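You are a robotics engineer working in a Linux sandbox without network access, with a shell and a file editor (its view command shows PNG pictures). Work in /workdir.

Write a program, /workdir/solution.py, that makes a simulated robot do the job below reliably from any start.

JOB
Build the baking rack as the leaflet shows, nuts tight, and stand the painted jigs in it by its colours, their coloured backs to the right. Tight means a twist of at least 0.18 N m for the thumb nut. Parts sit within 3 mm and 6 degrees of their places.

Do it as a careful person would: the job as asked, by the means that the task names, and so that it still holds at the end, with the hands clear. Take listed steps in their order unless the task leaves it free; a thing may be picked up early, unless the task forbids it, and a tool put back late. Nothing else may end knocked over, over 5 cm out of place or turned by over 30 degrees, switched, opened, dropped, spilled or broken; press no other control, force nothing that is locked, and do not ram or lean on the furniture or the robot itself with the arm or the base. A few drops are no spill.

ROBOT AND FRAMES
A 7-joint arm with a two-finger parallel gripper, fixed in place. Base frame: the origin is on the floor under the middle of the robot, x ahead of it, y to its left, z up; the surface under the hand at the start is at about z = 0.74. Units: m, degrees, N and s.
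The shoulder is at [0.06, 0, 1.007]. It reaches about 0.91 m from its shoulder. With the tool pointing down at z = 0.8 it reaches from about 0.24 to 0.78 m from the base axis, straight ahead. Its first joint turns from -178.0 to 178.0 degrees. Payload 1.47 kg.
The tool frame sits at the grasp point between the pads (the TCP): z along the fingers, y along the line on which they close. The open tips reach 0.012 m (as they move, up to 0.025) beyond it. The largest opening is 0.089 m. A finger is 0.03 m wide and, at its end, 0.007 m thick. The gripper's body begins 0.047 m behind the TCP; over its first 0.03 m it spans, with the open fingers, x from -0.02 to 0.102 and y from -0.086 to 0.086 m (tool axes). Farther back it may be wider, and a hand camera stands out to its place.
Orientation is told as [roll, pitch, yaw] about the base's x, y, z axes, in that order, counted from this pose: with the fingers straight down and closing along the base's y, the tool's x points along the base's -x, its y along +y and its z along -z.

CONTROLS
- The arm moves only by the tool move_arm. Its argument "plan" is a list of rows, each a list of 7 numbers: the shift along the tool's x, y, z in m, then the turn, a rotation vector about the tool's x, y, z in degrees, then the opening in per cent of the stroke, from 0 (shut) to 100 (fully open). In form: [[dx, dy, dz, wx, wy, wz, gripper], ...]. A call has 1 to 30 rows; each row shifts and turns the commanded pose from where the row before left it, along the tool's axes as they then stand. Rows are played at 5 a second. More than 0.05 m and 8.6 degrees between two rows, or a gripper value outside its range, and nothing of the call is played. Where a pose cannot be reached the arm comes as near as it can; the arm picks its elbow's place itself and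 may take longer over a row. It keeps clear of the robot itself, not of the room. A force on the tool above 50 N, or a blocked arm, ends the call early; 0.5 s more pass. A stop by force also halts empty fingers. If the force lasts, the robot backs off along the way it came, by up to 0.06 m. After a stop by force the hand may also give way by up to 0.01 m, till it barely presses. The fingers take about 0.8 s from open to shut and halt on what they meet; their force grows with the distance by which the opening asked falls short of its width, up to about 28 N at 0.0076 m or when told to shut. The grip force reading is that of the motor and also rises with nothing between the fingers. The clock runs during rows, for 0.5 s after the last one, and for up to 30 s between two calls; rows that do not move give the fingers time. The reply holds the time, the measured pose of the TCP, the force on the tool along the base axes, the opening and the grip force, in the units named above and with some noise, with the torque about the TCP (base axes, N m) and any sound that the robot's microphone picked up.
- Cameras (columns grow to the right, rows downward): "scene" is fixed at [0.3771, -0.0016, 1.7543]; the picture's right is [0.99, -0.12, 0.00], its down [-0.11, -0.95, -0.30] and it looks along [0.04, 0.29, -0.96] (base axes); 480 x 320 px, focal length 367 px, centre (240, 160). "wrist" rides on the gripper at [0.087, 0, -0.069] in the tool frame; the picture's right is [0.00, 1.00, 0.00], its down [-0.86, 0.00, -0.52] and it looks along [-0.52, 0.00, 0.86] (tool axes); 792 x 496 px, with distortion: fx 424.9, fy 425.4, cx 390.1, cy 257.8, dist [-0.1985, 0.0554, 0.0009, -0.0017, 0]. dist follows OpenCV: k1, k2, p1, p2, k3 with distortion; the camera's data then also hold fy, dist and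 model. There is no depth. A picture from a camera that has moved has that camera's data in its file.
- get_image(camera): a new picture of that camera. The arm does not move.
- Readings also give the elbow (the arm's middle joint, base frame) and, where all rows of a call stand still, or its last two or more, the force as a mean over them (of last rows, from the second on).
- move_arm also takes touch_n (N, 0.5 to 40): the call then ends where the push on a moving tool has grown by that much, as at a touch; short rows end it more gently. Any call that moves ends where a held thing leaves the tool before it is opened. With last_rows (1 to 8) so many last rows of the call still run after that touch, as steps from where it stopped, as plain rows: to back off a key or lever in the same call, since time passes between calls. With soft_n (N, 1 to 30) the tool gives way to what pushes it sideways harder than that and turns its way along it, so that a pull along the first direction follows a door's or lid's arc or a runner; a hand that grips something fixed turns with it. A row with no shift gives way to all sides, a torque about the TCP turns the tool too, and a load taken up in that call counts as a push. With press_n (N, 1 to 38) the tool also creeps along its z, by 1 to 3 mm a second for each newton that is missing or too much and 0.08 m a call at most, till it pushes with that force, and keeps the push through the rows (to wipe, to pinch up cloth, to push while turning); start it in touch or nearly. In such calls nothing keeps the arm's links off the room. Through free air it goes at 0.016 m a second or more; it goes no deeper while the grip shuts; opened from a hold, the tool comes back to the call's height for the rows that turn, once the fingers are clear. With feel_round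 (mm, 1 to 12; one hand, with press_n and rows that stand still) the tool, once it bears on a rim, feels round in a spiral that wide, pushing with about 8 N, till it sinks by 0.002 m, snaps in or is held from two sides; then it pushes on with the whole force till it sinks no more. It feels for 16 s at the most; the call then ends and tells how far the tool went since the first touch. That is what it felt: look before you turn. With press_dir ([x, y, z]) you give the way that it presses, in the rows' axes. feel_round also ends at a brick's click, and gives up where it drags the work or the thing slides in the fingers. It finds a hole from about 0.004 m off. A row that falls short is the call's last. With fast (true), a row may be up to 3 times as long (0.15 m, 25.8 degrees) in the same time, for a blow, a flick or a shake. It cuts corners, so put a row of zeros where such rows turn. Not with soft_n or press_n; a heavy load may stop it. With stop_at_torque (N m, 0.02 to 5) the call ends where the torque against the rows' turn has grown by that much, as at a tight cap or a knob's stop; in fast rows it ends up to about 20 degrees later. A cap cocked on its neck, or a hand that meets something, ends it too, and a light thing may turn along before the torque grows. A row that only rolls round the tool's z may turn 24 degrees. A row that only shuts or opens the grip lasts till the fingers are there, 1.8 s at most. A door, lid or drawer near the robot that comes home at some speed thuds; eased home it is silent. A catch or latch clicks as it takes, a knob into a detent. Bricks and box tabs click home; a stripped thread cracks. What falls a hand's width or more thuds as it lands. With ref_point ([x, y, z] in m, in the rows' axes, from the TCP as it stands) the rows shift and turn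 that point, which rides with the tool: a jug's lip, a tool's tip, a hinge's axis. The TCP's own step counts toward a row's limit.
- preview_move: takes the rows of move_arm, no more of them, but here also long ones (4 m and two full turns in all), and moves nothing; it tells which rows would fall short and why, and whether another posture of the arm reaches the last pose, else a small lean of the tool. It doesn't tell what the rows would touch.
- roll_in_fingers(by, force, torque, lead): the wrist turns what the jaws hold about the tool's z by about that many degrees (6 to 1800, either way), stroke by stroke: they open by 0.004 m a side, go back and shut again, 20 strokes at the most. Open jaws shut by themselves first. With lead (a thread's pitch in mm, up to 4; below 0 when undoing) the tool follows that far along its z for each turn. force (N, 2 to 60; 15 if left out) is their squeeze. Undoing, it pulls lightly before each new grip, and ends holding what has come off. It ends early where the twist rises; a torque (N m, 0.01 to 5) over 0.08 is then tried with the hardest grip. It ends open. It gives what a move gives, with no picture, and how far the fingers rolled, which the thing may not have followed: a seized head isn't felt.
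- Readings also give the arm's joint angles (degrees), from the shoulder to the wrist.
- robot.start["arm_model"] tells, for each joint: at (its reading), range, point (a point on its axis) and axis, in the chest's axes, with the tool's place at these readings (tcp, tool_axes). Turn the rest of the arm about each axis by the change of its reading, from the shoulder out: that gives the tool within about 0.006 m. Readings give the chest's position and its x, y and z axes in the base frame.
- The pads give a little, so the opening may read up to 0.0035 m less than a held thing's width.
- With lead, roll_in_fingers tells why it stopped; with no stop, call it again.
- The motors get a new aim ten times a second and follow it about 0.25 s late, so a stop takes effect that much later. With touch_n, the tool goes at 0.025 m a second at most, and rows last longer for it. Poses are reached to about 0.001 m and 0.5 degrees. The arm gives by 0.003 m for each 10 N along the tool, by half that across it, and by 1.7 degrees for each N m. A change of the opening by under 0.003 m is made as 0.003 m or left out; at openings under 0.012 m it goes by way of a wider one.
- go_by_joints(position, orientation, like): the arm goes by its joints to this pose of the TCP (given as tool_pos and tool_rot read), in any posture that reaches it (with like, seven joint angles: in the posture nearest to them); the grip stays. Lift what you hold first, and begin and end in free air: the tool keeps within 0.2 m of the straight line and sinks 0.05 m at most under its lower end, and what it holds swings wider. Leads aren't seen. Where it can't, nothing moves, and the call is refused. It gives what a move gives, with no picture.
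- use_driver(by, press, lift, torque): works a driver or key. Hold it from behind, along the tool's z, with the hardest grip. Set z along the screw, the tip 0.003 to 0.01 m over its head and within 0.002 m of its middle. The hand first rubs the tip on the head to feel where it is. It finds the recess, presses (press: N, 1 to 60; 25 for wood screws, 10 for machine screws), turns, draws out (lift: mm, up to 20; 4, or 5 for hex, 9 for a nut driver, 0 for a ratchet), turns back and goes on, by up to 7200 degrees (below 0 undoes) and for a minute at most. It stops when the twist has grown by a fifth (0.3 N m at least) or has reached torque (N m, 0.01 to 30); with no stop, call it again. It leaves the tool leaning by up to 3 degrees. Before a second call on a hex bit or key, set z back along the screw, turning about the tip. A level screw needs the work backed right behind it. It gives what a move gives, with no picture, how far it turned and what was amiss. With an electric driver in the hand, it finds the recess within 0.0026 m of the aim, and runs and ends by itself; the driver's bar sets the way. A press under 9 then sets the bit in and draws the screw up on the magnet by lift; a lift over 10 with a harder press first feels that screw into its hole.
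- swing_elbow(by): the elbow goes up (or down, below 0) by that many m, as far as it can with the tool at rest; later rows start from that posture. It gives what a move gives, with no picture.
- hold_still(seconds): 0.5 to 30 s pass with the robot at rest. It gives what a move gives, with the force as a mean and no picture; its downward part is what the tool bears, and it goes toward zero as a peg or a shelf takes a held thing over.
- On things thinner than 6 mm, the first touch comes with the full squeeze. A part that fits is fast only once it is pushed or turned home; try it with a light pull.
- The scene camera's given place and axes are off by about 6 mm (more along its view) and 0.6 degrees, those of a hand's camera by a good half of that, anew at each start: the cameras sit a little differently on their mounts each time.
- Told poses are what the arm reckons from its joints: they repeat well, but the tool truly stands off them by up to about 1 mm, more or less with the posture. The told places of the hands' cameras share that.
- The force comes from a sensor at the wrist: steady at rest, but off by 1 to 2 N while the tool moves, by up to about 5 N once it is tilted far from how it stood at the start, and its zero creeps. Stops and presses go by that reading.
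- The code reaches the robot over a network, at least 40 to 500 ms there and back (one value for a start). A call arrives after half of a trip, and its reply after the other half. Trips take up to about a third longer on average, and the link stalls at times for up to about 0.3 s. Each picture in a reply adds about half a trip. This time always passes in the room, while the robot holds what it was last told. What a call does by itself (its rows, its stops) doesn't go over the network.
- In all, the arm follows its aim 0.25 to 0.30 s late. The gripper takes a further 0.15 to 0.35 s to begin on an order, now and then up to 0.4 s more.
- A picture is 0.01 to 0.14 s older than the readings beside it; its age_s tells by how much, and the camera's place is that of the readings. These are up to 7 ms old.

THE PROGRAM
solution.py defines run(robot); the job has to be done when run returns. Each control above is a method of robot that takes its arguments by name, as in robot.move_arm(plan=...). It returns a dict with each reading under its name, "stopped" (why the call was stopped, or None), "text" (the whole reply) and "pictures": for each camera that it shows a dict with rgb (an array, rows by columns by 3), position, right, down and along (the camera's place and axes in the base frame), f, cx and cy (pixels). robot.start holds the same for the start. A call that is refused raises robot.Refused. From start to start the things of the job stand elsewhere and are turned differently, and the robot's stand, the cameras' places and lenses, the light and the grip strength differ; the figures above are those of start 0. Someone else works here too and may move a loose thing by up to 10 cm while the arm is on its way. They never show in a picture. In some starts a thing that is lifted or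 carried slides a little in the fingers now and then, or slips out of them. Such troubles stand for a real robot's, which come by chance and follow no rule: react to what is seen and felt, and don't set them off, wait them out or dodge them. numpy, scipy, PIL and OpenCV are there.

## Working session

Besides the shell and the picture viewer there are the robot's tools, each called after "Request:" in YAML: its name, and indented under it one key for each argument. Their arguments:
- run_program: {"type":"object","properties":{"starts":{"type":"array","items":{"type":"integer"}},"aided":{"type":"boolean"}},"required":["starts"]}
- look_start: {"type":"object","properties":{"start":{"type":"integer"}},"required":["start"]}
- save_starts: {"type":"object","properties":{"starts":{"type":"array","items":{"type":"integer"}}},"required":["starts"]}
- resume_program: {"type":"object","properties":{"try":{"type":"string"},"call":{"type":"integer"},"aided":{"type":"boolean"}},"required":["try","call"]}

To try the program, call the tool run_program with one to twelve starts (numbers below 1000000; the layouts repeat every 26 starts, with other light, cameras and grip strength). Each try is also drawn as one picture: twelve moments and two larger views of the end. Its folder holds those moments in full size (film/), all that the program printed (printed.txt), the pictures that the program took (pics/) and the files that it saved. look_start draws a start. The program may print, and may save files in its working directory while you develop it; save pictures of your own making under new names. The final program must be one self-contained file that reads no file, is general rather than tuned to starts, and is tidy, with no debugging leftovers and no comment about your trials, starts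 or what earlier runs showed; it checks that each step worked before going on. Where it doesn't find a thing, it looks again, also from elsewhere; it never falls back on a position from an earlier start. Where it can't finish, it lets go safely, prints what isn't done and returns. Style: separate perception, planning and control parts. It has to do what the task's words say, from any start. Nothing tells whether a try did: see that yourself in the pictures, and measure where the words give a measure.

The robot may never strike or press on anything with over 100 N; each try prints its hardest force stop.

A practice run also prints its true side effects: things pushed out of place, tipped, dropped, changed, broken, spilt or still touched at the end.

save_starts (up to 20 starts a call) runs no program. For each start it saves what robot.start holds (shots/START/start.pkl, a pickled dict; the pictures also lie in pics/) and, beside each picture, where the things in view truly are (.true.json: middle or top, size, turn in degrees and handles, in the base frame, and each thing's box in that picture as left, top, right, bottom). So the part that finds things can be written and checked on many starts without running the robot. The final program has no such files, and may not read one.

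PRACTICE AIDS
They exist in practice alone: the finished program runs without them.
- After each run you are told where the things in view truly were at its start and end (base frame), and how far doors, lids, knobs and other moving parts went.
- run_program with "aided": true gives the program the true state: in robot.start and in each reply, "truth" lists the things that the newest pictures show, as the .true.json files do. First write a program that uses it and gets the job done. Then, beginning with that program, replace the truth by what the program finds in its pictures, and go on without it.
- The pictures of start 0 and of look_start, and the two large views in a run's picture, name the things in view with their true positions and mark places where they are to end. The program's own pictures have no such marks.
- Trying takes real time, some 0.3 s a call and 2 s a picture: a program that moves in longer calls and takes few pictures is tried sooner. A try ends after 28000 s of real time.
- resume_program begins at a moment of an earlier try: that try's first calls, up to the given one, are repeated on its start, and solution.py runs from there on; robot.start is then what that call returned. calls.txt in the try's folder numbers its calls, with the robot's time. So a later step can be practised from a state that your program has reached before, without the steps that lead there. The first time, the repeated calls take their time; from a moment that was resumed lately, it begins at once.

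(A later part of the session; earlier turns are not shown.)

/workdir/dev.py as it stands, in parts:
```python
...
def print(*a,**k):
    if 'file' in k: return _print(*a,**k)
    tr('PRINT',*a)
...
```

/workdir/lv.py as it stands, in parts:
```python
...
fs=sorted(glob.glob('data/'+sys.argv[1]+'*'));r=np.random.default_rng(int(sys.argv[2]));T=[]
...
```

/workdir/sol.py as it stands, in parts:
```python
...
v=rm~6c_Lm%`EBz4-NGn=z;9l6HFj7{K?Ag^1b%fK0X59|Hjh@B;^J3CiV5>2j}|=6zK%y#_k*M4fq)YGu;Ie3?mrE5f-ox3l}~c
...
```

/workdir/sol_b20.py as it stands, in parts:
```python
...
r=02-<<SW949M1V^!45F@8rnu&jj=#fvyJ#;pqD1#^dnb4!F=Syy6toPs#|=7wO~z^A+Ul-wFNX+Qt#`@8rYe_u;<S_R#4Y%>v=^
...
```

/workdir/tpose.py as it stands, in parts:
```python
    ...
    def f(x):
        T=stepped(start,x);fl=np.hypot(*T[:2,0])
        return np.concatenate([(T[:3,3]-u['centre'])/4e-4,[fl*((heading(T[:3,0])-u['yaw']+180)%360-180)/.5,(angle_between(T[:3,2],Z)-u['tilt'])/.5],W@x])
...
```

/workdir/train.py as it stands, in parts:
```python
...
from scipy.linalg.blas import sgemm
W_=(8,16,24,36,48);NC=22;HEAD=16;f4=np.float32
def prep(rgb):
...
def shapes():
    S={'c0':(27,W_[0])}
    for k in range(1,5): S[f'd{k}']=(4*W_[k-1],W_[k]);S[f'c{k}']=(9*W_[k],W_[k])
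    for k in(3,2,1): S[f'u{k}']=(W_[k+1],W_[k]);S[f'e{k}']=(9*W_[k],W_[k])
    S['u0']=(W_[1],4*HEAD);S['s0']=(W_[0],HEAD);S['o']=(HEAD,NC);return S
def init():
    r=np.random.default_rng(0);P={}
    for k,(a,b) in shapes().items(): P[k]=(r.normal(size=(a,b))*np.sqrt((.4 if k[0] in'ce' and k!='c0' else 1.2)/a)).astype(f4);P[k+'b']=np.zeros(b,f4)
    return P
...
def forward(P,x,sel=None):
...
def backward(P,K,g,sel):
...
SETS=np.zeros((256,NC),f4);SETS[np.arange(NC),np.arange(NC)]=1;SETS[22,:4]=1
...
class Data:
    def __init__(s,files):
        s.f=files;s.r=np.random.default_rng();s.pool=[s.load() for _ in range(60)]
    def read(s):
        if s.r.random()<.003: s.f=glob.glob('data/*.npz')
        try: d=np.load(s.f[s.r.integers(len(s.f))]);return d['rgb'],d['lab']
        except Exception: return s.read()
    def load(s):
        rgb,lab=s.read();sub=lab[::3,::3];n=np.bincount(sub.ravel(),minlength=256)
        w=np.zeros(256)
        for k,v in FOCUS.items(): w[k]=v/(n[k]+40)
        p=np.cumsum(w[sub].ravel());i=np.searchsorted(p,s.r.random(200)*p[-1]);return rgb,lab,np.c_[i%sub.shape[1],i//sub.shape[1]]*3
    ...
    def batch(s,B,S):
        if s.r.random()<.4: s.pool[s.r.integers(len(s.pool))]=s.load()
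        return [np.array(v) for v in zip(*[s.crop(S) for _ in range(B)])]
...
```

```bash
cd /workdir; cat src/55_grasps.py
```

```text
# ======================================================================================
# Planning: grasps, transfers and drags
# ======================================================================================

# Where the part's point may lie on the pads: across them and back from their tips, in millimetres.
PAD_POINTS = np.array([(0, 12), (0, 8), (0, 6.2), (0, 5), (0, 4)] + [
    (side * across, back) for across, back in ((6, 8), (9, 5.5), (10.5, 4.3), (11.6, 3.3), (8, 3.5))
    for side in (1, -1)])

# How much more than a part's width the fingers open, the room around them in millimetres, the cost.
FINGER_ROOM = ((4.5 * MM, 0, 2.2), (9 * MM, 0, 0.7), (9 * MM, 3, 0.0))


@dataclass
class Grasp:
    hold: np.ndarray          # the tool's pose in the frame of the part
    width: float              # of the part between the pads
    cost: float = 0.0
    square: bool = False      # along the part's axis, which passes through the TCP
    family: tuple = ()        # grasps of one family differ only by a symmetry of the part
    carried: np.ndarray = None    # the hold once the part has settled between the shut fingers

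    def __post_init__(self):
        if self.carried is None:
            self.carried = self.hold


def is_upright(thing):
    return thing.pose[2, 2] > 0.9


def settled(thing, hold):
    """The hold after the fingers have shut. A lying jig spins so that its back goes down."""
    if thing.shape is JIG and by_the_edges(hold):
        return on_facet(hold, 1 if thing.pose[2, 1] > 0 else -1)
    return hold


def pinches(thing):
    """The ways to pinch a part: its point between the pads, the line on which they close, the
    direction of the fingers at no lean, its width there, and a name."""
    shape, up = thing.shape, thing.pose[2, :3]
    if shape is BAR:
        return [(np.array([x, 0, 19]) * MM, side * Y, -Z, BAR_WIDTH * MM, (x, side))
                for x in (0, 15, -15, 30, -30, 45, -45) for side in (1, -1)]
    if shape is JIG:
        ways = []
        for name, point, across, ahead, width in (
                ("flanks", JIG_HEAD, Y, -JIG_IN_SLOT[2, :3], JIG_THICKNESS * MM),
                ("edges", JIG_EDGES[:3, 3], JIG_EDGES[:3, 0], -JIG_EDGES[:3, 2], 21.5 * MM)):
            if abs(across @ up) < 0.6 and not is_upright(thing):
                across = unit(across - (across @ up) * up)
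            along = axes_from(across, ahead)[:, 0]
            ways += [(point, side * across, along, width, (name, side)) for side in (1, -1)]
        return ways
    first = heading(up) + 90 if abs(up[2]) < 0.9999 else 0
    if shape is NUT:
        points, width = [(2.7, -1)], NUT_WIDTH
    else:
        heights = (shape.length / 2 - 6, 0) if shape is SHORT_SPACER else (17, 8, 0)
        points, width = [(end * height, -end) for height in heights for end in (1, -1)], SPACER_WIDTH
    return [(height * MM * Z, direction(first + turn), way * Z, width * MM, (height, way))
            for height, way in points for turn in range(0, 360, 15)]


def tilt_cost(drop):
    """The cost of a hand whose fingers point down by this share of their length."""
    tilt = np.degrees(np.arccos(np.clip(drop, -1, 1)))
    return np.where(tilt < 93, 0.6 * (tilt / 45) ** 2, np.inf)


def all_grasps(thing, terrain):
    """The grasps of a part at which the fingertips have room."""
    grasps = []
    across, back = PAD_POINTS.T
    pad_costs = 0.25 * np.maximum(0, 8 - np.minimum(back, 15 - abs(across))) + 0.03 * abs(across) - 0.02 * back
    leans = {BAR: (0,), NUT: range(-165, 181, 15)}.get(thing.shape, range(-105, 106, 15))
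    for point, closing, ahead, width, name in pinches(thing):
        slope = np.degrees(abs(np.arcsin(np.clip(thing.pose[2, :3] @ closing, -1, 1))))
        if slope > 40:
            continue
        spots = np.column_stack([across * MM, 0 * across, fingertip(width) - back * MM])
        cost = slope / 15 + (abs(point[0]) / 0.02 if thing.shape is BAR else 0)
        for lean in leans:
            along = rot(closing, lean) @ ahead
            drop = -thing.pose[2, :3] @ along
            if drop < 0.1:
                continue
            holds = np.tile(pose(np.column_stack([np.cross(closing, along), closing, along])), (len(spots), 1, 1))
            holds[:, :3, 3] = point - spots @ holds[0, :3, :3].T
            gaps = terrain.gaps(thing.pose @ holds, hand_between(width, width).corners, terrain.fine)
            costs = pad_costs + cost + tilt_cost(drop)
            spin = settled(thing, holds[0]) @ inverse(holds[0])
            grasps += [Grasp(holds[k], width, costs[k], lean == 0 and across[k] == 0, (name, lean, k),
                             spin @ holds[k]) for k in np.flatnonzero(gaps > 0)]
    return grasps


def way_out(tool):
    """The direction nearest to straight up in which the open fingers slide off a part."""
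    return unit(Z - tool[:3, 1] * tool[2, 1])


@dataclass
class Goal:
    """A pose for a part. It begins to go onto its studs or into its slot `depth` above that pose."""
    offset: np.ndarray        # the pose, in the frame of the base if there is one
    cost: float = 0.0
    base: Thing = None        # what it goes onto or into, other than the table
    depth: float = 0.0
    final: bool = False

    @property
    def pose(self):
        return self.base.pose @ self.offset if self.base else self.offset


@dataclass
class Transfer:
    part: Thing
    grasp: Grasp
    pick: Station
    goal: Goal
    place: Station
    cost: float
    choices: list             # the goals from which the goal was chosen


@dataclass
class Slide:
    """The hand slides a thing over the table: in a grasp, or else under the shut fingers."""
    part: Thing
    grasp: Grasp
    pick: Station
    end: np.ndarray           # the tool's pose at the end
    cost: float


@dataclass
class Tightening:
    """The hand grips a nut that is already on its stud, and runs it down."""
    part: Thing
    grasp: Grasp
    pick: Station
    goal: Goal
    cost: float = 0.0


class SlideMap:
    """The ways along which a part can be dragged. It turns only where something swings its tail round."""

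    CELL, HALF, TURNS = 0.005, 38, np.arange(-105, 106, 15)

    def __init__(self, part, terrain, on_table, workable):
        self.centre, ground = part.centre, terrain.height_at(part.centre)
        steps = np.arange(-self.HALF, self.HALF + 1) * self.CELL
        self.shifts = np.dstack([*np.meshgrid(steps, steps), np.zeros((len(steps),) * 2)])
        skin = part.skin[np.argsort(part.skin[:, 2])]
        skin = skin[np.unique(np.round(skin[:, :2] / (3 * MM)), axis=0, return_index=True)[1]]
        spots = self.centre + self.shifts
        self.hits = hits = np.array([
            (terrain.height_at(spots[:, :, None] + (skin - self.centre) @ rot(Z, turn).T)
             > np.maximum(skin[:, 2], ground) + MM).sum(axis=2) for turn in self.TURNS])
        nodes = np.arange(hits.size).reshape(hits.shape)
        self.start = nodes[len(self.TURNS) // 2, self.HALF, self.HALF]
        step_up = terrain.height_at(spots) - ground
        passable = ((hits <= hits.flat[self.start] + 1) & (step_up < 3 * MM) & (step_up > -0.015)
                    & (on_table(spots) | (np.linalg.norm(self.shifts, axis=2) < 0.02) & ~on_table(self.centre)))
        free = passable.any(axis=0)
        free[free] = workable(self.shifts[free])
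        free[self.HALF, self.HALF] = True
        passable &= free
        froms, links = nodes[1:-1, 1:-1, 1:-1].ravel(), []
        for down, right, swing in itertools.product((-1, 0, 1), repeat=3):
            ahead = froms + down * len(steps) + right
            tos = ahead + swing * len(steps) ** 2
            usable = passable.flat[tos] & ((swing == 0) | (hits.flat[ahead] > hits.flat[tos] + 1)
                                           & (hits.flat[ahead] > hits.flat[froms]) & (part.shape is JIG))
            efforts = np.hypot(down, right) * self.CELL * (15 + 3 * hits.flat[tos]) + 0.4 * abs(swing) + 1e-6
            links.append((efforts[usable], froms[usable], tos[usable]))
        efforts, froms, tos = map(np.concatenate, zip(*links))
        self.efforts, self.before = dijkstra(csr_matrix((efforts, (froms, tos)), (hits.size,) * 2),
                                             indices=self.start, return_predecessors=True)

    def ends(self, count):
        """Some of the nodes at which the part lies free, the nearest first."""
        _, rows, columns = np.indices(self.hits.shape)
        efforts = np.where((self.hits == 0) & (rows % 2 == 0) & (columns % 2 == 0),
                           self.efforts.reshape(self.hits.shape), np.inf).ravel()
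        nodes = np.argsort(efforts)[:count]
        return nodes[np.isfinite(efforts[nodes])]

    def shift(self, node):
        return self.shifts[np.unravel_index(node, self.hits.shape)[1:]]

    def motion(self, node):
        turn = self.TURNS[node // self.hits[0].size]
        return pose(rot(Z, turn), self.centre + self.shift(node)) @ pose(p=-self.centre)

    def first_leg(self, node):
        """The longest straight shift that keeps close to the way to this node."""
        way = [node]
        while way[-1] != self.start:
            way.append(self.before[way[-1]])
        way = self.shift(np.array(way))
        return next(end for k, end in enumerate(way)
                    if np.linalg.norm(np.cross(way[k:], unit(end)), axis=1).max() < 6 * MM)


class Planner:
    """Plans how to move one part among the other things."""

    def __init__(self, kinematics, part, others, table):
        self.part = part
        self.reach = Reach(kinematics, others, table)
        self.terrain = self.reach.terrain

    def grasps(self):
        grasps = all_grasps(self.part, self.terrain)
        for grasp in grasps:
            grasp.cost += self.tried(self.part.pose @ grasp.hold)
        return grasps

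    def tried(self, tool):
        """The cost of coming at the part once more in a way that has failed."""
        return sum(1.5 * (np.abs(tool - failed)[:3, :3].max() < 0.2) for failed in self.part.failed_picks)

    def room(self, tools, width):
        """For each pose of the tool: the cost of its want of room, and how far the fingers open."""
        costs, openings = np.full(len(tools), np.inf), np.zeros(len(tools))
        left = np.arange(len(tools))
        for play, margin, cost in FINGER_ROOM:
            left = left[self.terrain.clears(tools[left], hand_between(width, width + play, margin))]
            costs[left], openings[left] = cost, width + play
        return costs, openings

    def loaded_hand(self, grasp):
        return hand_between(grasp.width, grasp.width).holding(apply(inverse(grasp.carried), self.part.shape.skin))

    def station(self, tool, grasp, limit=np.inf):
        """The station at which the fingers take or leave the part, if it costs less than `limit`."""
        (cost,), (opening,) = self.room(tool[None], grasp.width)
        if cost >= limit or not self.reach.kinematics.postures_near(tool):
            return None
        station = self.reach.station(tool, self.loaded_hand(grasp))
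        if station:
            station.cost, station.opening = station.cost + cost, opening
        return station if station and station.cost < limit else None

    def square_pick(self, limit):
        """A grasp along the part's axis that costs less than `limit`, and its station; else None."""
        for grasp in sorted(self.grasps, key=lambda grasp: grasp.cost):
            if grasp.square and (station := self.station(self.part.pose @ grasp.hold, grasp, limit - grasp.cost)):
                return grasp, station
        return None

    def easy_to_take(self):
        """Whether the part stands upright with room for a plain grasp from above."""
        rising = self.part.pose[2, 2]
        return (rising if self.part.shape in (NUT, JIG) else abs(rising)) > 0.98 and self.square_pick(1.5)

    def placing(self, grasp, goals, limit=np.inf):
        """The best of the goals for the part in this grasp, and its station; None if none will do."""
        tools = np.array([goal.pose for goal in goals]).reshape(-1, 4, 4) @ grasp.carried
        costs = [goal.cost for goal in goals] + tilt_cost(-tools[:, 2, 2]) + 3 * np.abs(tools[:, 2, 1])
        usable = np.flatnonzero(costs < limit)
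        usable = usable[self.terrain.gaps(tools[usable], hand_between(grasp.width, grasp.width).corners,
                                          self.terrain.fine) > 0]
        best, count = None, 0
        for k in usable[np.argsort(costs[usable], kind="stable")]:
            if costs[k] >= limit - 0.1 or count >= 12:
                break
            station = self.station(tools[k], grasp, limit - costs[k])
            if station:
                station.cost += costs[k]
                best, limit = (goals[k], station), station.cost
            count += best is not None
        return best

    def transfer(self, goals, square=False, limit=12.0):
        """The cheapest transfer to one of the goals; None if none costs less than `limit`."""
        grasps = [grasp for grasp in self.grasps if grasp.square or not square]
        if not grasps or not goals:
            return None
        kinds = np.unique(np.round([[*goal.pose[2, :3], goal.cost] for goal in goals], 2), axis=0)
        drops = -np.array([grasp.carried[:3, 2] for grasp in grasps]) @ kinds[:, :3].T
        rest = (tilt_cost(drops) + kinds[:, 3]).min(axis=1)
        best, placings, count = None, {}, 0
        for k in np.argsort(rest + [grasp.cost for grasp in grasps], kind="stable"):
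            grasp = grasps[k]
            if grasp.cost + rest[k] >= limit - 0.15 or count >= 40:
                break
            if grasp.family in placings:
                rest[k] = placings[grasp.family][1].cost if placings[grasp.family] else np.inf
            if grasp.cost + rest[k] >= limit:
                continue
            pick = self.station(self.part.pose @ grasp.hold, grasp, limit - grasp.cost - rest[k])
            if not pick:
                continue
            if grasp.family not in placings:
                placings[grasp.family] = self.placing(grasp, goals, limit - grasp.cost)
            count += best is not None
            if placings[grasp.family]:
                goal, place = placings[grasp.family]
                if grasp.cost + pick.cost + place.cost < limit:
                    limit = grasp.cost + pick.cost + place.cost
                    spin = inverse(goal.pose) @ place.tool @ inverse(grasp.carried)
                    goal = replace(goal, offset=goal.offset @ spin)
                    best = Transfer(self.part, grasp, pick, goal, place, limit, goals)
        return best

    def presses(self):
        """The poses in which the shut fingers bear on the top of the part, and their costs."""
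        skin = self.part.skin
        near = skin[np.linalg.norm((skin - self.part.centre)[:, :2], axis=1) < 8 * MM]
        top = near[near[:, 2] > near[:, 2].max() - 0.4 * MM].mean(axis=0)
        bearings = [(np.eye(3), (x, y), 0.06 * abs(x) + 0.15 * abs(y)) for x in (0, 7, -7, 11, -11) for y in (0, 4, -4)]
        for lean in (15, -15, 30, -30, 45, -45):
            side = np.sign(lean)
            bearings += [(rot(Y, lean), (-15 * side, 0), 1 + abs(lean) / 60),
                         (rot(X, lean), (0, 7.6 * side), 1.3 + abs(lean) / 60)]
        tools, costs = [], []
        for (lean, spot, cost), yaw in itertools.product(bearings, range(0, 360, 15)):
            axes = rot(Z, yaw) @ TOOL_DOWN @ lean
            tools.append(pose(axes, top - axes @ (spot[0] * MM, spot[1] * MM, fingertip(0))))
            costs.append(cost + self.tried(tools[-1]))
        return np.array(tools), np.array(costs)

    def can_press(self, tools):
        usable = self.reach.overstretch(tools) < 0.02
        usable[usable] = self.terrain.clears(tools[usable], hand_between(0, 0))
        return usable

    def workable(self, tools, shifts):
        """For each shift of the part, whether one of the presses has room there."""
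        left = np.arange(len(shifts))
        for tool in tools:
            moved = np.tile(tool, (len(left), 1, 1))
            moved[:, :3, 3] += shifts[left]
            left = left[~self.can_press(moved)]
        return ~np.isin(np.arange(len(shifts)), left)

    def awkwardness(self, motions):
        """How hard the part is to pinch after each of the motions."""
        bare = all_grasps(self.part, Terrain([], self.terrain.height_at(self.part.centre), np.zeros(3)))
        if not bare:
            bare = [Grasp(inverse(self.part.pose) @ pose(TOOL_DOWN, self.part.centre + 0.03 * Z), 0.03)]
        samples = {grasp.family[:2]: grasp for grasp in sorted(bare, key=lambda grasp: -grasp.cost)}
        costs = []
        for grasp in sorted(samples.values(), key=lambda grasp: grasp.cost)[:14]:
            tools = motions @ self.part.pose @ grasp.hold
            costs.append(np.minimum(self.room(tools, grasp.width)[0], 6) + 100 * self.reach.overstretch(tools))
        return np.min(costs, axis=0) + 2 * np.minimum(costs, 2).mean(axis=0)

    def drag(self, on_table):
        """The next straight drag on the best way to where the part is easier to pinch, or None."""
        (presses, press_costs), hand = self.presses(), hand_between(0, 0)
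        usable = self.can_press(presses)
        if not usable.any():
            return None
        tools = presses[usable]
        press_costs = press_costs[usable] + ~self.terrain.clears(tools, hand_between(0, 0, 3))
        samples = np.vstack([tools[::len(tools) // 12 + 1], presses[::7]])
        slides = SlideMap(self.part, self.terrain, on_table, functools.partial(self.workable, samples))
        ends = slides.ends(1500)
        here, *there = self.awkwardness(np.array([np.eye(4), *map(slides.motion, ends)]))
        costs = np.where(np.array(there) < here - 0.5, there + slides.efforts[ends], np.inf)
        station = functools.lru_cache(None)(lambda press: self.reach.station(tools[press], hand))
        best, limit, legs = None, np.inf, []
        for k in np.argsort(costs)[:400]:
            leg = slides.first_leg(ends[k]) if costs[k] < limit else 0 * Z
            if any(distance(leg, other) < 0.012 for other in legs) or not leg.any():
                continue
            legs.append(leg)
            left, shares = np.arange(len(tools)), np.zeros(len(tools))
            for share in np.linspace(0, 1, int(np.linalg.norm(leg) / 0.006) + 2)[1:]:
                left = left[self.terrain.clears(pose(p=share * leg) @ tools[left], hand)]
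                shares[left] = share
            totals = costs[k] + press_costs + 4 * (1 - shares)
            totals[(shares < 1) & (shares * np.linalg.norm(leg) < 0.02)] = np.inf
            for press in np.argsort(totals)[:40]:
                if totals[press] >= limit:
                    break
                end = shifted(tools[press], shares[press] * leg)
                if station(press) and totals[press] + station(press).cost < limit and self.reach.follows(
                        station(press), end, hand):
                    limit = totals[press] + station(press).cost
                    best = Slide(self.part, None, station(press), end, limit)
        return best
```

```bash
cd /workdir; cat lab.log; ls data | sed 's/_[0-9]*\.npz//' | sort | uniq -c | awk '{printf "%s:%s ",$2,$1}'; echo; cat lab2.py; cat rv.py; cat train3.log 2>/dev/null | tail -5; df -h /workdir | tail -1
```

```text
20_64 152 106 104
20_54 200 140 140
1:10 10:20 100:20 11:20 12:20 13:19 14:20 15:20 16:20 17:19 18:20 19:19 2:10 20:19 21:20 22:20 23:20 24:20 25:20 3:10 4:20 5:19 6:19 7:20 8:19 9:19 j18_26:34 j18_27:140 j18_29:140 j18_30:139 j18_40:94 j18_41:139 j20_54:140 j20_58:8 j20_64:104 j20_67:49 
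"""lab2.py RUN... : training labels from job runs -> data/jRUN_n.npz"""
import os,sys;os.environ['OPENBLAS_NUM_THREADS']='1'
import numpy as np,cv2,pickle,json
cv2.setNumThreads(1)
import rv,sol as S,eng,fitrest as FR
from labels import ANY,PEGBOX
import types;TP=types.ModuleType('tp');TP.__dict__.update(S.__dict__);exec(open('tpose.py').read(),TP.__dict__)
KEY={'stand':'stand','bar':'bar','holder':'holder','peg board':'board','short spacer':'short','long spacer':'long','nut':'nut','jig':'jig'}
A=pickle.load(open('fit2.pkl','rb'));pic0=rv.START['pictures']['wrist']
def mid(t): return S.apply(t.pose,(0,0,{S.BAR:.014,S.STAND:.039}.get(t.shape,0)))
def tname(t): return {S.BAR:'slotted bar',S.STAND:'baking stand',S.NUT:'thumb nut'}.get(t.shape,t.name.replace('jig','bait fish jig'))
def one(R,n,out,ths,truth):
    v=R.view(n);P=v.pose;rgb=R.rgb(n);w=R.log[n]['width']
    c=eng.Cam(dict(pic0,rgb=rgb,position=P[:3,3],right=P[:3,0],down=P[:3,1],along=P[:3,2]))
    F=FR.tableframe(out);g=FR.ground(c,F);lab=np.full((496,792),eng.TABLE,'u1');u,vv=g[...,0],g[...,1]
    lab[(u<-.324)|(vv<-.25)|(u>.38)|(vv>.125)&(u>-.23)|(vv>.27)]=ANY;lab[(u<-.345)|(vv<-.27)&(u<.5)]=eng.REST
    if R.layout==5: lab[:]=ANY
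    dep=np.full((496,792),9,'f4');ids=np.full((496,792),255,'u1');ign=[]
    for k,T,sc in out:
        if k=='leaflet': eng.render(c,FR.M[k],T,lab,dep)
        if k=='board2':
            if sc>.15: eng.render(c,FR.M[k],T,lab,dep);eng.render(c,PEGBOX,T,lab,dep)
            else: eng.render(c,eng.Mesh().box(90,150,0,55,ANY,ANY),T,lab,dep)
        if k=='board': eng.render(c,FR.M[k],T,lab,dep)
    good=[]
    for t in ths:
        if t.shape.name not in KEY or t.shape is S.PEG_BOARD: continue
        small=t.shape in S.SMALL_PARTS
        if small and not v.project(S.apply(t.pose,t.shape.marks[::9]))[1].any(): good.append(t);continue
        first=any(S.distance(T[:3,3],t.pose[:3,3])<.0015 and s>.45 and (t.shape is not S.JIG or S.turn_between(T,t.pose)<20) for k,T,s in out)
        B=S.Blocks([o for o in ths if o is not t])
        pri=S.trust(.0006,2.5 if t.shape is S.JIG else 1 if small else .2) if not t.built_in else S.trust(.0007,4 if t.shape is S.JIG else 1.5 if small else .3)
        us=[x for x in truth if x['name']==tname(t)];x=min(us,key=lambda x:S.distance(x['centre'],mid(t)),default=None)
        d=S.distance(x['centre'],mid(t)) if x else None;sure=False
        if t.shape is S.JIG and x and d<.012:
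            if t.held: P,c_=TP.held_pose(x,v.tool,R.log[n]['hold'] if R.new else S.on_facet(R.log[n]['hold'],1 if R.log[n]['hold'][1,2]<0 else -1) if S.by_the_edges(R.log[n]['hold']) else R.log[n]['hold'])
            else: P,c_=TP.tpose(x,t.pose,S.trust(.01,3))
            if c_<12 and (t.held or first or x['tilt']<12 or t.quality>.5 and x['centre'][2]<.7465): t.pose=P;sure=True;d=0;pri=S.trust(.0004,1.2)
        T,e=S.fit([v],t.shape,t.pose,pri,(5,4,3),B)
        agree=d is not None and d<.0022 and (not(t.held or t.built_in) or abs(min(x['tilt'],180-x['tilt'])-min(a:=S.angle_between(t.pose[:3,2],S.Z),180-a))<4)
        ok=sure or first and (d is None or d<.003 or d>.02) or agree and (t.built_in or t.held and t.shape is not S.JIG or not small or abs(t.pose[2,2])>.985 and e.quality>.3) or t.built_in and (d is None or d>.02) or e.quality>.55 or t.held and t.shape is S.NUT and e.quality>.2
        if not ok:
            ign.append((t.pose[:3,3],.047 if t.shape is S.JIG else .03 if small else 1));continue
        good.append(t);eng.render(c,FR.M[KEY[t.shape.name]],T if e.quality>.35 else t.pose,lab,dep,ids,1 if t.held else 0,FR.COL.get(t.colour,eng.BLUE))
    for x in truth:
        if not any(tname(t)==x['name'] and S.distance(mid(t),x['centre'])<.004 for t in good) and max(x['size'])<.3 and any(k in x['name'] for k in('jig','spacer','thumb','slotted','stand')): ign.append((np.array(x['centre']),max(x['size'])/2+.008))
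    ray=S.unit(eng.rays(c))
    for p,r in ign: lab[np.linalg.norm(np.cross(ray,(p-c.p)@c.R),axis=2)<r]=255
    fm=v.labels[0]==21;k,lb=cv2.connectedComponents(fm.astype('u1'));fm=np.isin(lb,[j for j in set(lb[-1]) if j]);fm[:270]=0
    held=(ids==1);l2=np.zeros_like(lab);eng.render(c,eng.fingers((14.3,.8,0,14.7,0,7.8),w),v.tool,l2,dep);pads=l2==21
    fm=(fm&~(held&~pads))|(cv2.erode(pads.astype('u1'),np.ones((5,5)))>0)
    lab[fm]=21;return rgb,lab,(lab==255).mean()
def go(r,most=140):
    R=rv.Run(r);R.new=int(r.split('_')[0])>18;R.layout=int(R.d.split('start')[1])%26;out=A[R.layout or 100];N=min(len(R.log),len(R.files))
    n0=next(n for n in range(N) if 'after' not in R.log[n] or R.log[n]['t']>R.log[0]['t'] and R.log[n]['caller']!='views_of');keep=[]
    for n in range(N):
        e=R.log[n]
        if not any(S.distance(e['tool'][:3,3],R.log[m]['tool'][:3,3])<.02 and S.turn_between(e['tool'],R.log[m]['tool'])<10 and n-m<40 for m in keep): keep.append(n)
    if len(keep)>most: keep=sorted(np.random.default_rng(0).choice(keep,most,False))
    k=0
    for n in keep:
        ths=R.things(n0,'before') if n<n0 else R.things(n)
        if sum(t.shape in S.PART_COUNTS for t in ths)<20: continue
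        rgb,lab,f=one(R,n,out,ths,R.log[n]['truth'] or [])
        if f<.5: np.savez_compressed(f'data/j{r}_{n}.npz',rgb=rgb,lab=lab);k+=1
    print(r,N,len(keep),k,flush=True)
if __name__=='__main__':
    import multiprocessing as mp;mp.Pool(2).map(go,sys.argv[1:],1)
"""rv.py RUN n n n ... [-l] [-b] [-c x0,y0,x1,y1]: pictures with believed outlines (after; -b before), -l adds label maps"""
import sys,pickle,glob,cv2,numpy as np,os
sys.path.insert(0,'/workdir')
import sol as S,vis
SH={s.name:s for s in (S.STAND,S.BAR,S.HOLDER,S.PEG_BOARD,S.OTHER_BOARD,S.LEAFLET,*S.SMALL_PARTS)}
START=pickle.load(open('/workdir/shots/0/start.pkl','rb'))
def rundir(r): return glob.glob('/workdir/runs/%s*'%r)[0] if '_' not in r else '/workdir/runs/%03d_start%s'%(int(r.split('_')[0]),r.split('_')[1].replace('start',''))
def things(snap):
    out=[]
    for name,T,built,held,q,i in snap:
        col=name.split()[0] if name.endswith('jig') and ' ' in name else ''
        t=S.Thing(SH['jig' if name.endswith('jig') else name],T,col);t.built_in=built;t.held=held;t.quality=q;t.id=i;out.append(t)
    return out
class Run:
    def __init__(s,r):
        s.d=rundir(r);s.log=pickle.load(open(s.d+'/log.pkl','rb'));s.files=sorted(f for f in glob.glob(s.d+'/pics/*_wrist.png') if not os.path.basename(f).startswith('000_'))
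        s.files.sort(key=lambda f:int(os.path.basename(f).split('_')[0]))
        s.cam=S.WristCamera(START);s.cam.correction=s.log[-1]['corr'];s.cam.mount=S.inverse(s.log[0]['tool'])@s.log[0]['told']
    def rgb(s,n): return cv2.imread(s.files[n])[...,::-1]
    def view(s,n,label=True):
        v=S.View.__new__(S.View);v.camera=s.cam;v.told=s.log[n]['told'];v.tool=s.log[n]['tool'];v.n=n
        if label: v.labels=s.cam.labeller(s.rgb(n))
        return v
    def things(s,n,when='after'):
        e=s.log[n];return things(e.get(when,e['before']))
def draw(im,v,ths,k=1,col=None):
    for t in ths:
        if t.shape is S.LEAFLET: continue
        p=t.shape.outline(S.apply(S.inverse(t.pose),v.eye))[0];px,ok=v.project(S.apply(t.pose,p))
        for x,y in px[ok]: cv2.circle(im,(int((x+.5)*k),int((y+.5)*k)),1,col or((0,0,255) if getattr(t,'held',0) else (0,255,0)),-1)
def sheet(tiles,cols,out='/workdir/v/a.png'):
    while len(tiles)%cols: tiles.append(tiles[0]*0)
    cv2.imwrite(out,np.vstack([np.hstack(tiles[i:i+cols]) for i in range(0,len(tiles),cols)]))
if __name__=='__main__':
    a=sys.argv[1:];R=Run(a[0]);crop=(0,0,792,496)
    if '-c' in a: i=a.index('-c');crop=eval(a[i+1]);del a[i:i+2]
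    ns=[int(x) for x in a[1:] if x[0]!='-'];tiles=[];x0,y0,x1,y1=crop
    for n in ns:
        v=R.view(n,'-l' in a);im=R.rgb(n)[...,::-1].copy()
        if '-n' not in a: draw(im,v,R.things(n,'before' if '-b' in a else 'after'))
        ims=[im]+([np.array(vis.PAL,np.uint8)[v.labels[0]][...,::-1].copy()] if '-l' in a else [])
        for im in ims:
            im=im[y0:y1,x0:x1].copy();cv2.putText(im,str(n),(3,16),0,.6,(255,255,255),2);tiles.append(im)
    sheet(tiles,max(2,1600//(x1-x0)//2*2))
12828 0.73 0.7525 4.86
13510 0.8 0.7338 5.88
13724 0.87 0.7161 1.42
14162 0.93 0.719 1.55
done 14892 0.6580884
/dev/vda        252G  6.8G   75G   9% /
```

```bash
cd /workdir; python - <<'E'
s=open('train.py').read()
s=s.replace("W_=(8,16,24,36,48)","W_=(8,16,32,48,64)")
a=s.index("if __name__=='__main__':")
s=s[:a]+'''def widen(O):
    P=init();S=shapes();Wo=(8,O['d1'].shape[1],O['d2'].shape[1],O['d3'].shape[1],O['d4'].shape[1])
    if Wo==W_: return O
    for k,(a,b) in S.items():
        t=9 if k[0] in 'ce' and k!='c0' else 4 if k[0]=='d' else 1
        n=P[k].reshape(t,a//t,b);o=O[k].reshape(t,-1,O[k].shape[1]);n[:,:,:o.shape[2]]=0;n[:,:o.shape[1],:o.shape[2]]=o;n[:,:,o.shape[2]:]*=.6;P[k+'b'][:len(O[k+'b'])]=O[k+'b']
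    return P
if __name__=='__main__':
    import mmap
    out,steps,lr0=sys.argv[1],float(sys.argv[2]),float(sys.argv[3]);P=widen(pickle.load(open(sys.argv[4],'rb')))
    N=sum(v.size for v in P.values());print(N);buf=np.frombuffer(mmap.mmap(-1,4*N+4),f4);at=1
    for k in P: v=buf[at:at+P[k].size].reshape(P[k].shape);v[:]=P[k];P[k]=v;at+=v.size
    main=os.fork()>0
    D=Data(sorted(glob.glob('data/*.npz')));m={k:0*v for k,v in P.items()};v2={k:0*v for k,v in P.items()};it=0;acc=[];last=time.time();E={k:v.copy() for k,v in P.items()}
    while (f:=buf[0]/steps)<1:
        x,y,w=D.batch(6,128);y=y.ravel();w=w.ravel();pr=np.minimum(1,w*.1);sel=np.where(D.r.random(len(w),f4)<pr)[0];ws=(w[sel]/pr[sel]);ws/=ws.sum()
        z,K=forward(P,x,sel);p=np.exp(z-z.max(1,keepdims=True));p/=p.sum(1,keepdims=True);q=p*SETS[y[sel]]+f4(1e-12)*SETS[y[sel]];sq=q.sum(1,keepdims=True)
        G=backward(P,K,(p-q/sq)*ws[:,None],sel);it+=1;buf[0]+=1;acc.append(-(np.log(sq[:,0])*ws).sum())
        gn=np.sqrt(sum((g*g).sum() for g in G.values()));cl=min(1,1.5/gn);lr=lr0*min(1,it/200)*(min(1,(1-f)/.6)*.99+.01)
        if not np.isfinite(gn): continue
        for k in P:
            g=G[k]*cl;m[k]+=.1*(g-m[k]);v2[k]+=.01*(g*g-v2[k]);P[k]-=(lr*(m[k]/(np.sqrt(v2[k]/(1-.99**it))+1e-7)+.02*P[k])).astype(f4)
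            if main and it%4==0: E[k]+=f4(.012)*(P[k]-E[k])
        if main and time.time()-last>300: last=time.time();print(int(buf[0]),round(float(f),2),np.mean(acc).round(4),round(float(gn),2),flush=True);acc=[];pickle.dump(E,open(out,'wb'));pickle.dump({k:v.copy() for k,v in P.items()},open('raw.pkl','wb'))
    if main: pickle.dump(E,open(out,'wb'));print('done',buf[0],np.mean(acc))
'''
s=s.replace("try: d=np.load(s.f[s.r.integers(len(s.f))]);return d['rgb'],d['lab']","job=s.r.random()<.6;fs=[f for f in s.f if ('/j' in f)==job]\n        try: d=np.load(fs[s.r.integers(len(fs))]);return d['rgb'],d['lab']")
s=s.replace("for _ in range(60)]","for _ in range(45)]")
open('train.py','w').write(s)
E
cat build.py; cat NET; cat lv.py; cat ed.py; cat tv.py | head -20
```

```text
import glob,pickle,base64,numpy as np,sys,os,textwrap
ORDER=['c0','d1','c1','d2','c2','d3','c3','d4','c4','u3','e3','u2','e2','u1','e1','u0','s0','o']
def weights(path):
    P=pickle.load(open(path,'rb'));b=b''
    for k in ORDER:
        w=P[k];s=(np.abs(w).max(0)/127).clip(1e-4).astype('<f2');q=np.clip(np.round(w/s.astype('f4')),-127,127).astype('i1');b+=q.tobytes()+s.tobytes()+P[k+'b'].astype('<f2').tobytes()
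    t=base64.b85encode(b).decode()
    return '# '+'='*86+'\n# The weights of the pixel labeller: per layer, 8-bit steps, then 16-bit scales and biases\n# '+'='*86+'\n\nLABELLER_WEIGHTS = """\n'+'\n'.join(t[i:i+100] for i in range(0,len(t),100))+'\n"""\n'
def source():
    net=open('/workdir/NET').read().strip()
    return '\n\n\n'.join(open(f).read().strip('\n') for f in sorted(glob.glob('/workdir/src/*.py')))+'\n\n\n'+weights('/workdir/'+net)
if __name__=='__main__':
    s=source();open('/workdir/sol.py','w').write(s)
    if len(sys.argv)>1: open('/workdir/solution.py','w').write(s+('' if sys.argv[1]=='final' else ''.join('\n'+open('/workdir/'+f).read() for f in sys.argv[1:])))
net3.pkl
import sys,glob,numpy as np,cv2,vis,rv
fs=sorted(glob.glob('data/'+sys.argv[1]+'*'));r=np.random.default_rng(int(sys.argv[2]));T=[]
for f in r.choice(fs,12,False):
    d=np.load(f);im=d['rgb'][...,::-1].copy();lab=d['lab'];o=(im*.55+vis.PAL[lab]*.45).astype('u1');o=cv2.resize(o,None,fx=.66,fy=.66,interpolation=cv2.INTER_AREA);cv2.putText(o,f[5:-4],(3,16),0,.5,(255,255,255),1);T.append(o)
rv.sheet(T,3)
import glob
def sub(f,a,b,n=1):
    f=glob.glob('/workdir/src/'+f+'*')[0] if f[:2].isdigit() else '/workdir/'+f
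    s=open(f).read();assert a in s,(f,a);assert n!=1 or s.count(a)==1,('multi',f,a);open(f,'w').write(s.replace(a,b))
def between(f,a,b,new):
    "replace from the start of a up to (not including) b; b None = end"
    f=glob.glob('/workdir/src/'+f+'*')[0] if f[:2].isdigit() else '/workdir/'+f
    s=open(f).read();assert s.count(a)==1,(f,a,s.count(a));i=s.index(a);j=len(s) if b is None else s.index(b,i+1);open(f,'w').write(s[:i]+new+s[j:])
"""tv.py RUN [t0 t1] : compact trace"""
import sys,re
from rv import rundir
t0,t1=(float(x) for x in (sys.argv[2:4] or (0,1e9)))
for l in open(rundir(sys.argv[1])+'/trace.txt'):
    w=l.split()
    if not w or not w[0].isdigit(): print(l.rstrip());continue
    if not t0<=float(w[0])<=t1: continue
    if w[2]=='see' and re.search(r'stand q[-0-9.]+$',l.strip()) and '-a' not in sys.argv: continue
    print(w[0],re.sub(r'stand q[-0-9.]+ ','',' '.join(w[2:])).replace(', ',',').replace('-0.0','0').replace('.0,',',').replace('.0]',']')[:230])
```

```bash
cd /workdir; cat > /tmp/tw.py <<'E'
import sys;sys.path.insert(0,'/workdir')
import train as T,pickle,numpy as np,time
O=pickle.load(open('net3.pkl','rb'));P=T.widen(O)
D=T.Data(sorted(T.glob.glob('data/*.npz')))
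x,y,w=D.batch(6,128)
z=T.forward(P,x)[0];z0=T.forward(O,x)[0];print(np.abs(z-z0).max())
for name,Q in(('old',O),('new',P)):
    t=time.process_time()
    for i in range(10): x,y,w=D.batch(6,128)
    t1=time.process_time();sel=np.where(np.random.rand(w.size)<w.ravel()*.1)[0]
    for i in range(10): z,K=T.forward(Q,x,sel)
    t2=time.process_time()
    for i in range(10): T.backward(Q,K,z*1e-5,sel)
    print(name,(t1-t)/10,(t2-t1)/10,(time.process_time()-t2)/10,len(sel))
E
python /tmp/tw.py; nproc
```

```text
1.1444092e-05
old 0.023365635099999983 0.06440388059999999 0.10874600990000002 14433
new 0.025115014699999973 0.06330939620000002 0.11418625630000001 16223
2
```

```bash
cd /workdir; MALLOC_MMAP_THRESHOLD_=1000000000 MALLOC_TRIM_THRESHOLD_=1000000000 MALLOC_TOP_PAD_=200000000 python /tmp/tw.py; cat lab.log; lscpu | grep -E "Model name|Thread|Core|L2|L3"
```

```text
1.1444092e-05
old 0.029400530299999984 0.06835856050000003 0.1105502683 13910
new 0.024612672700000005 0.06328605460000003 0.11729936959999998 12434
20_64 152 106 104
20_54 200 140 140bash: lscpu: command not found
```

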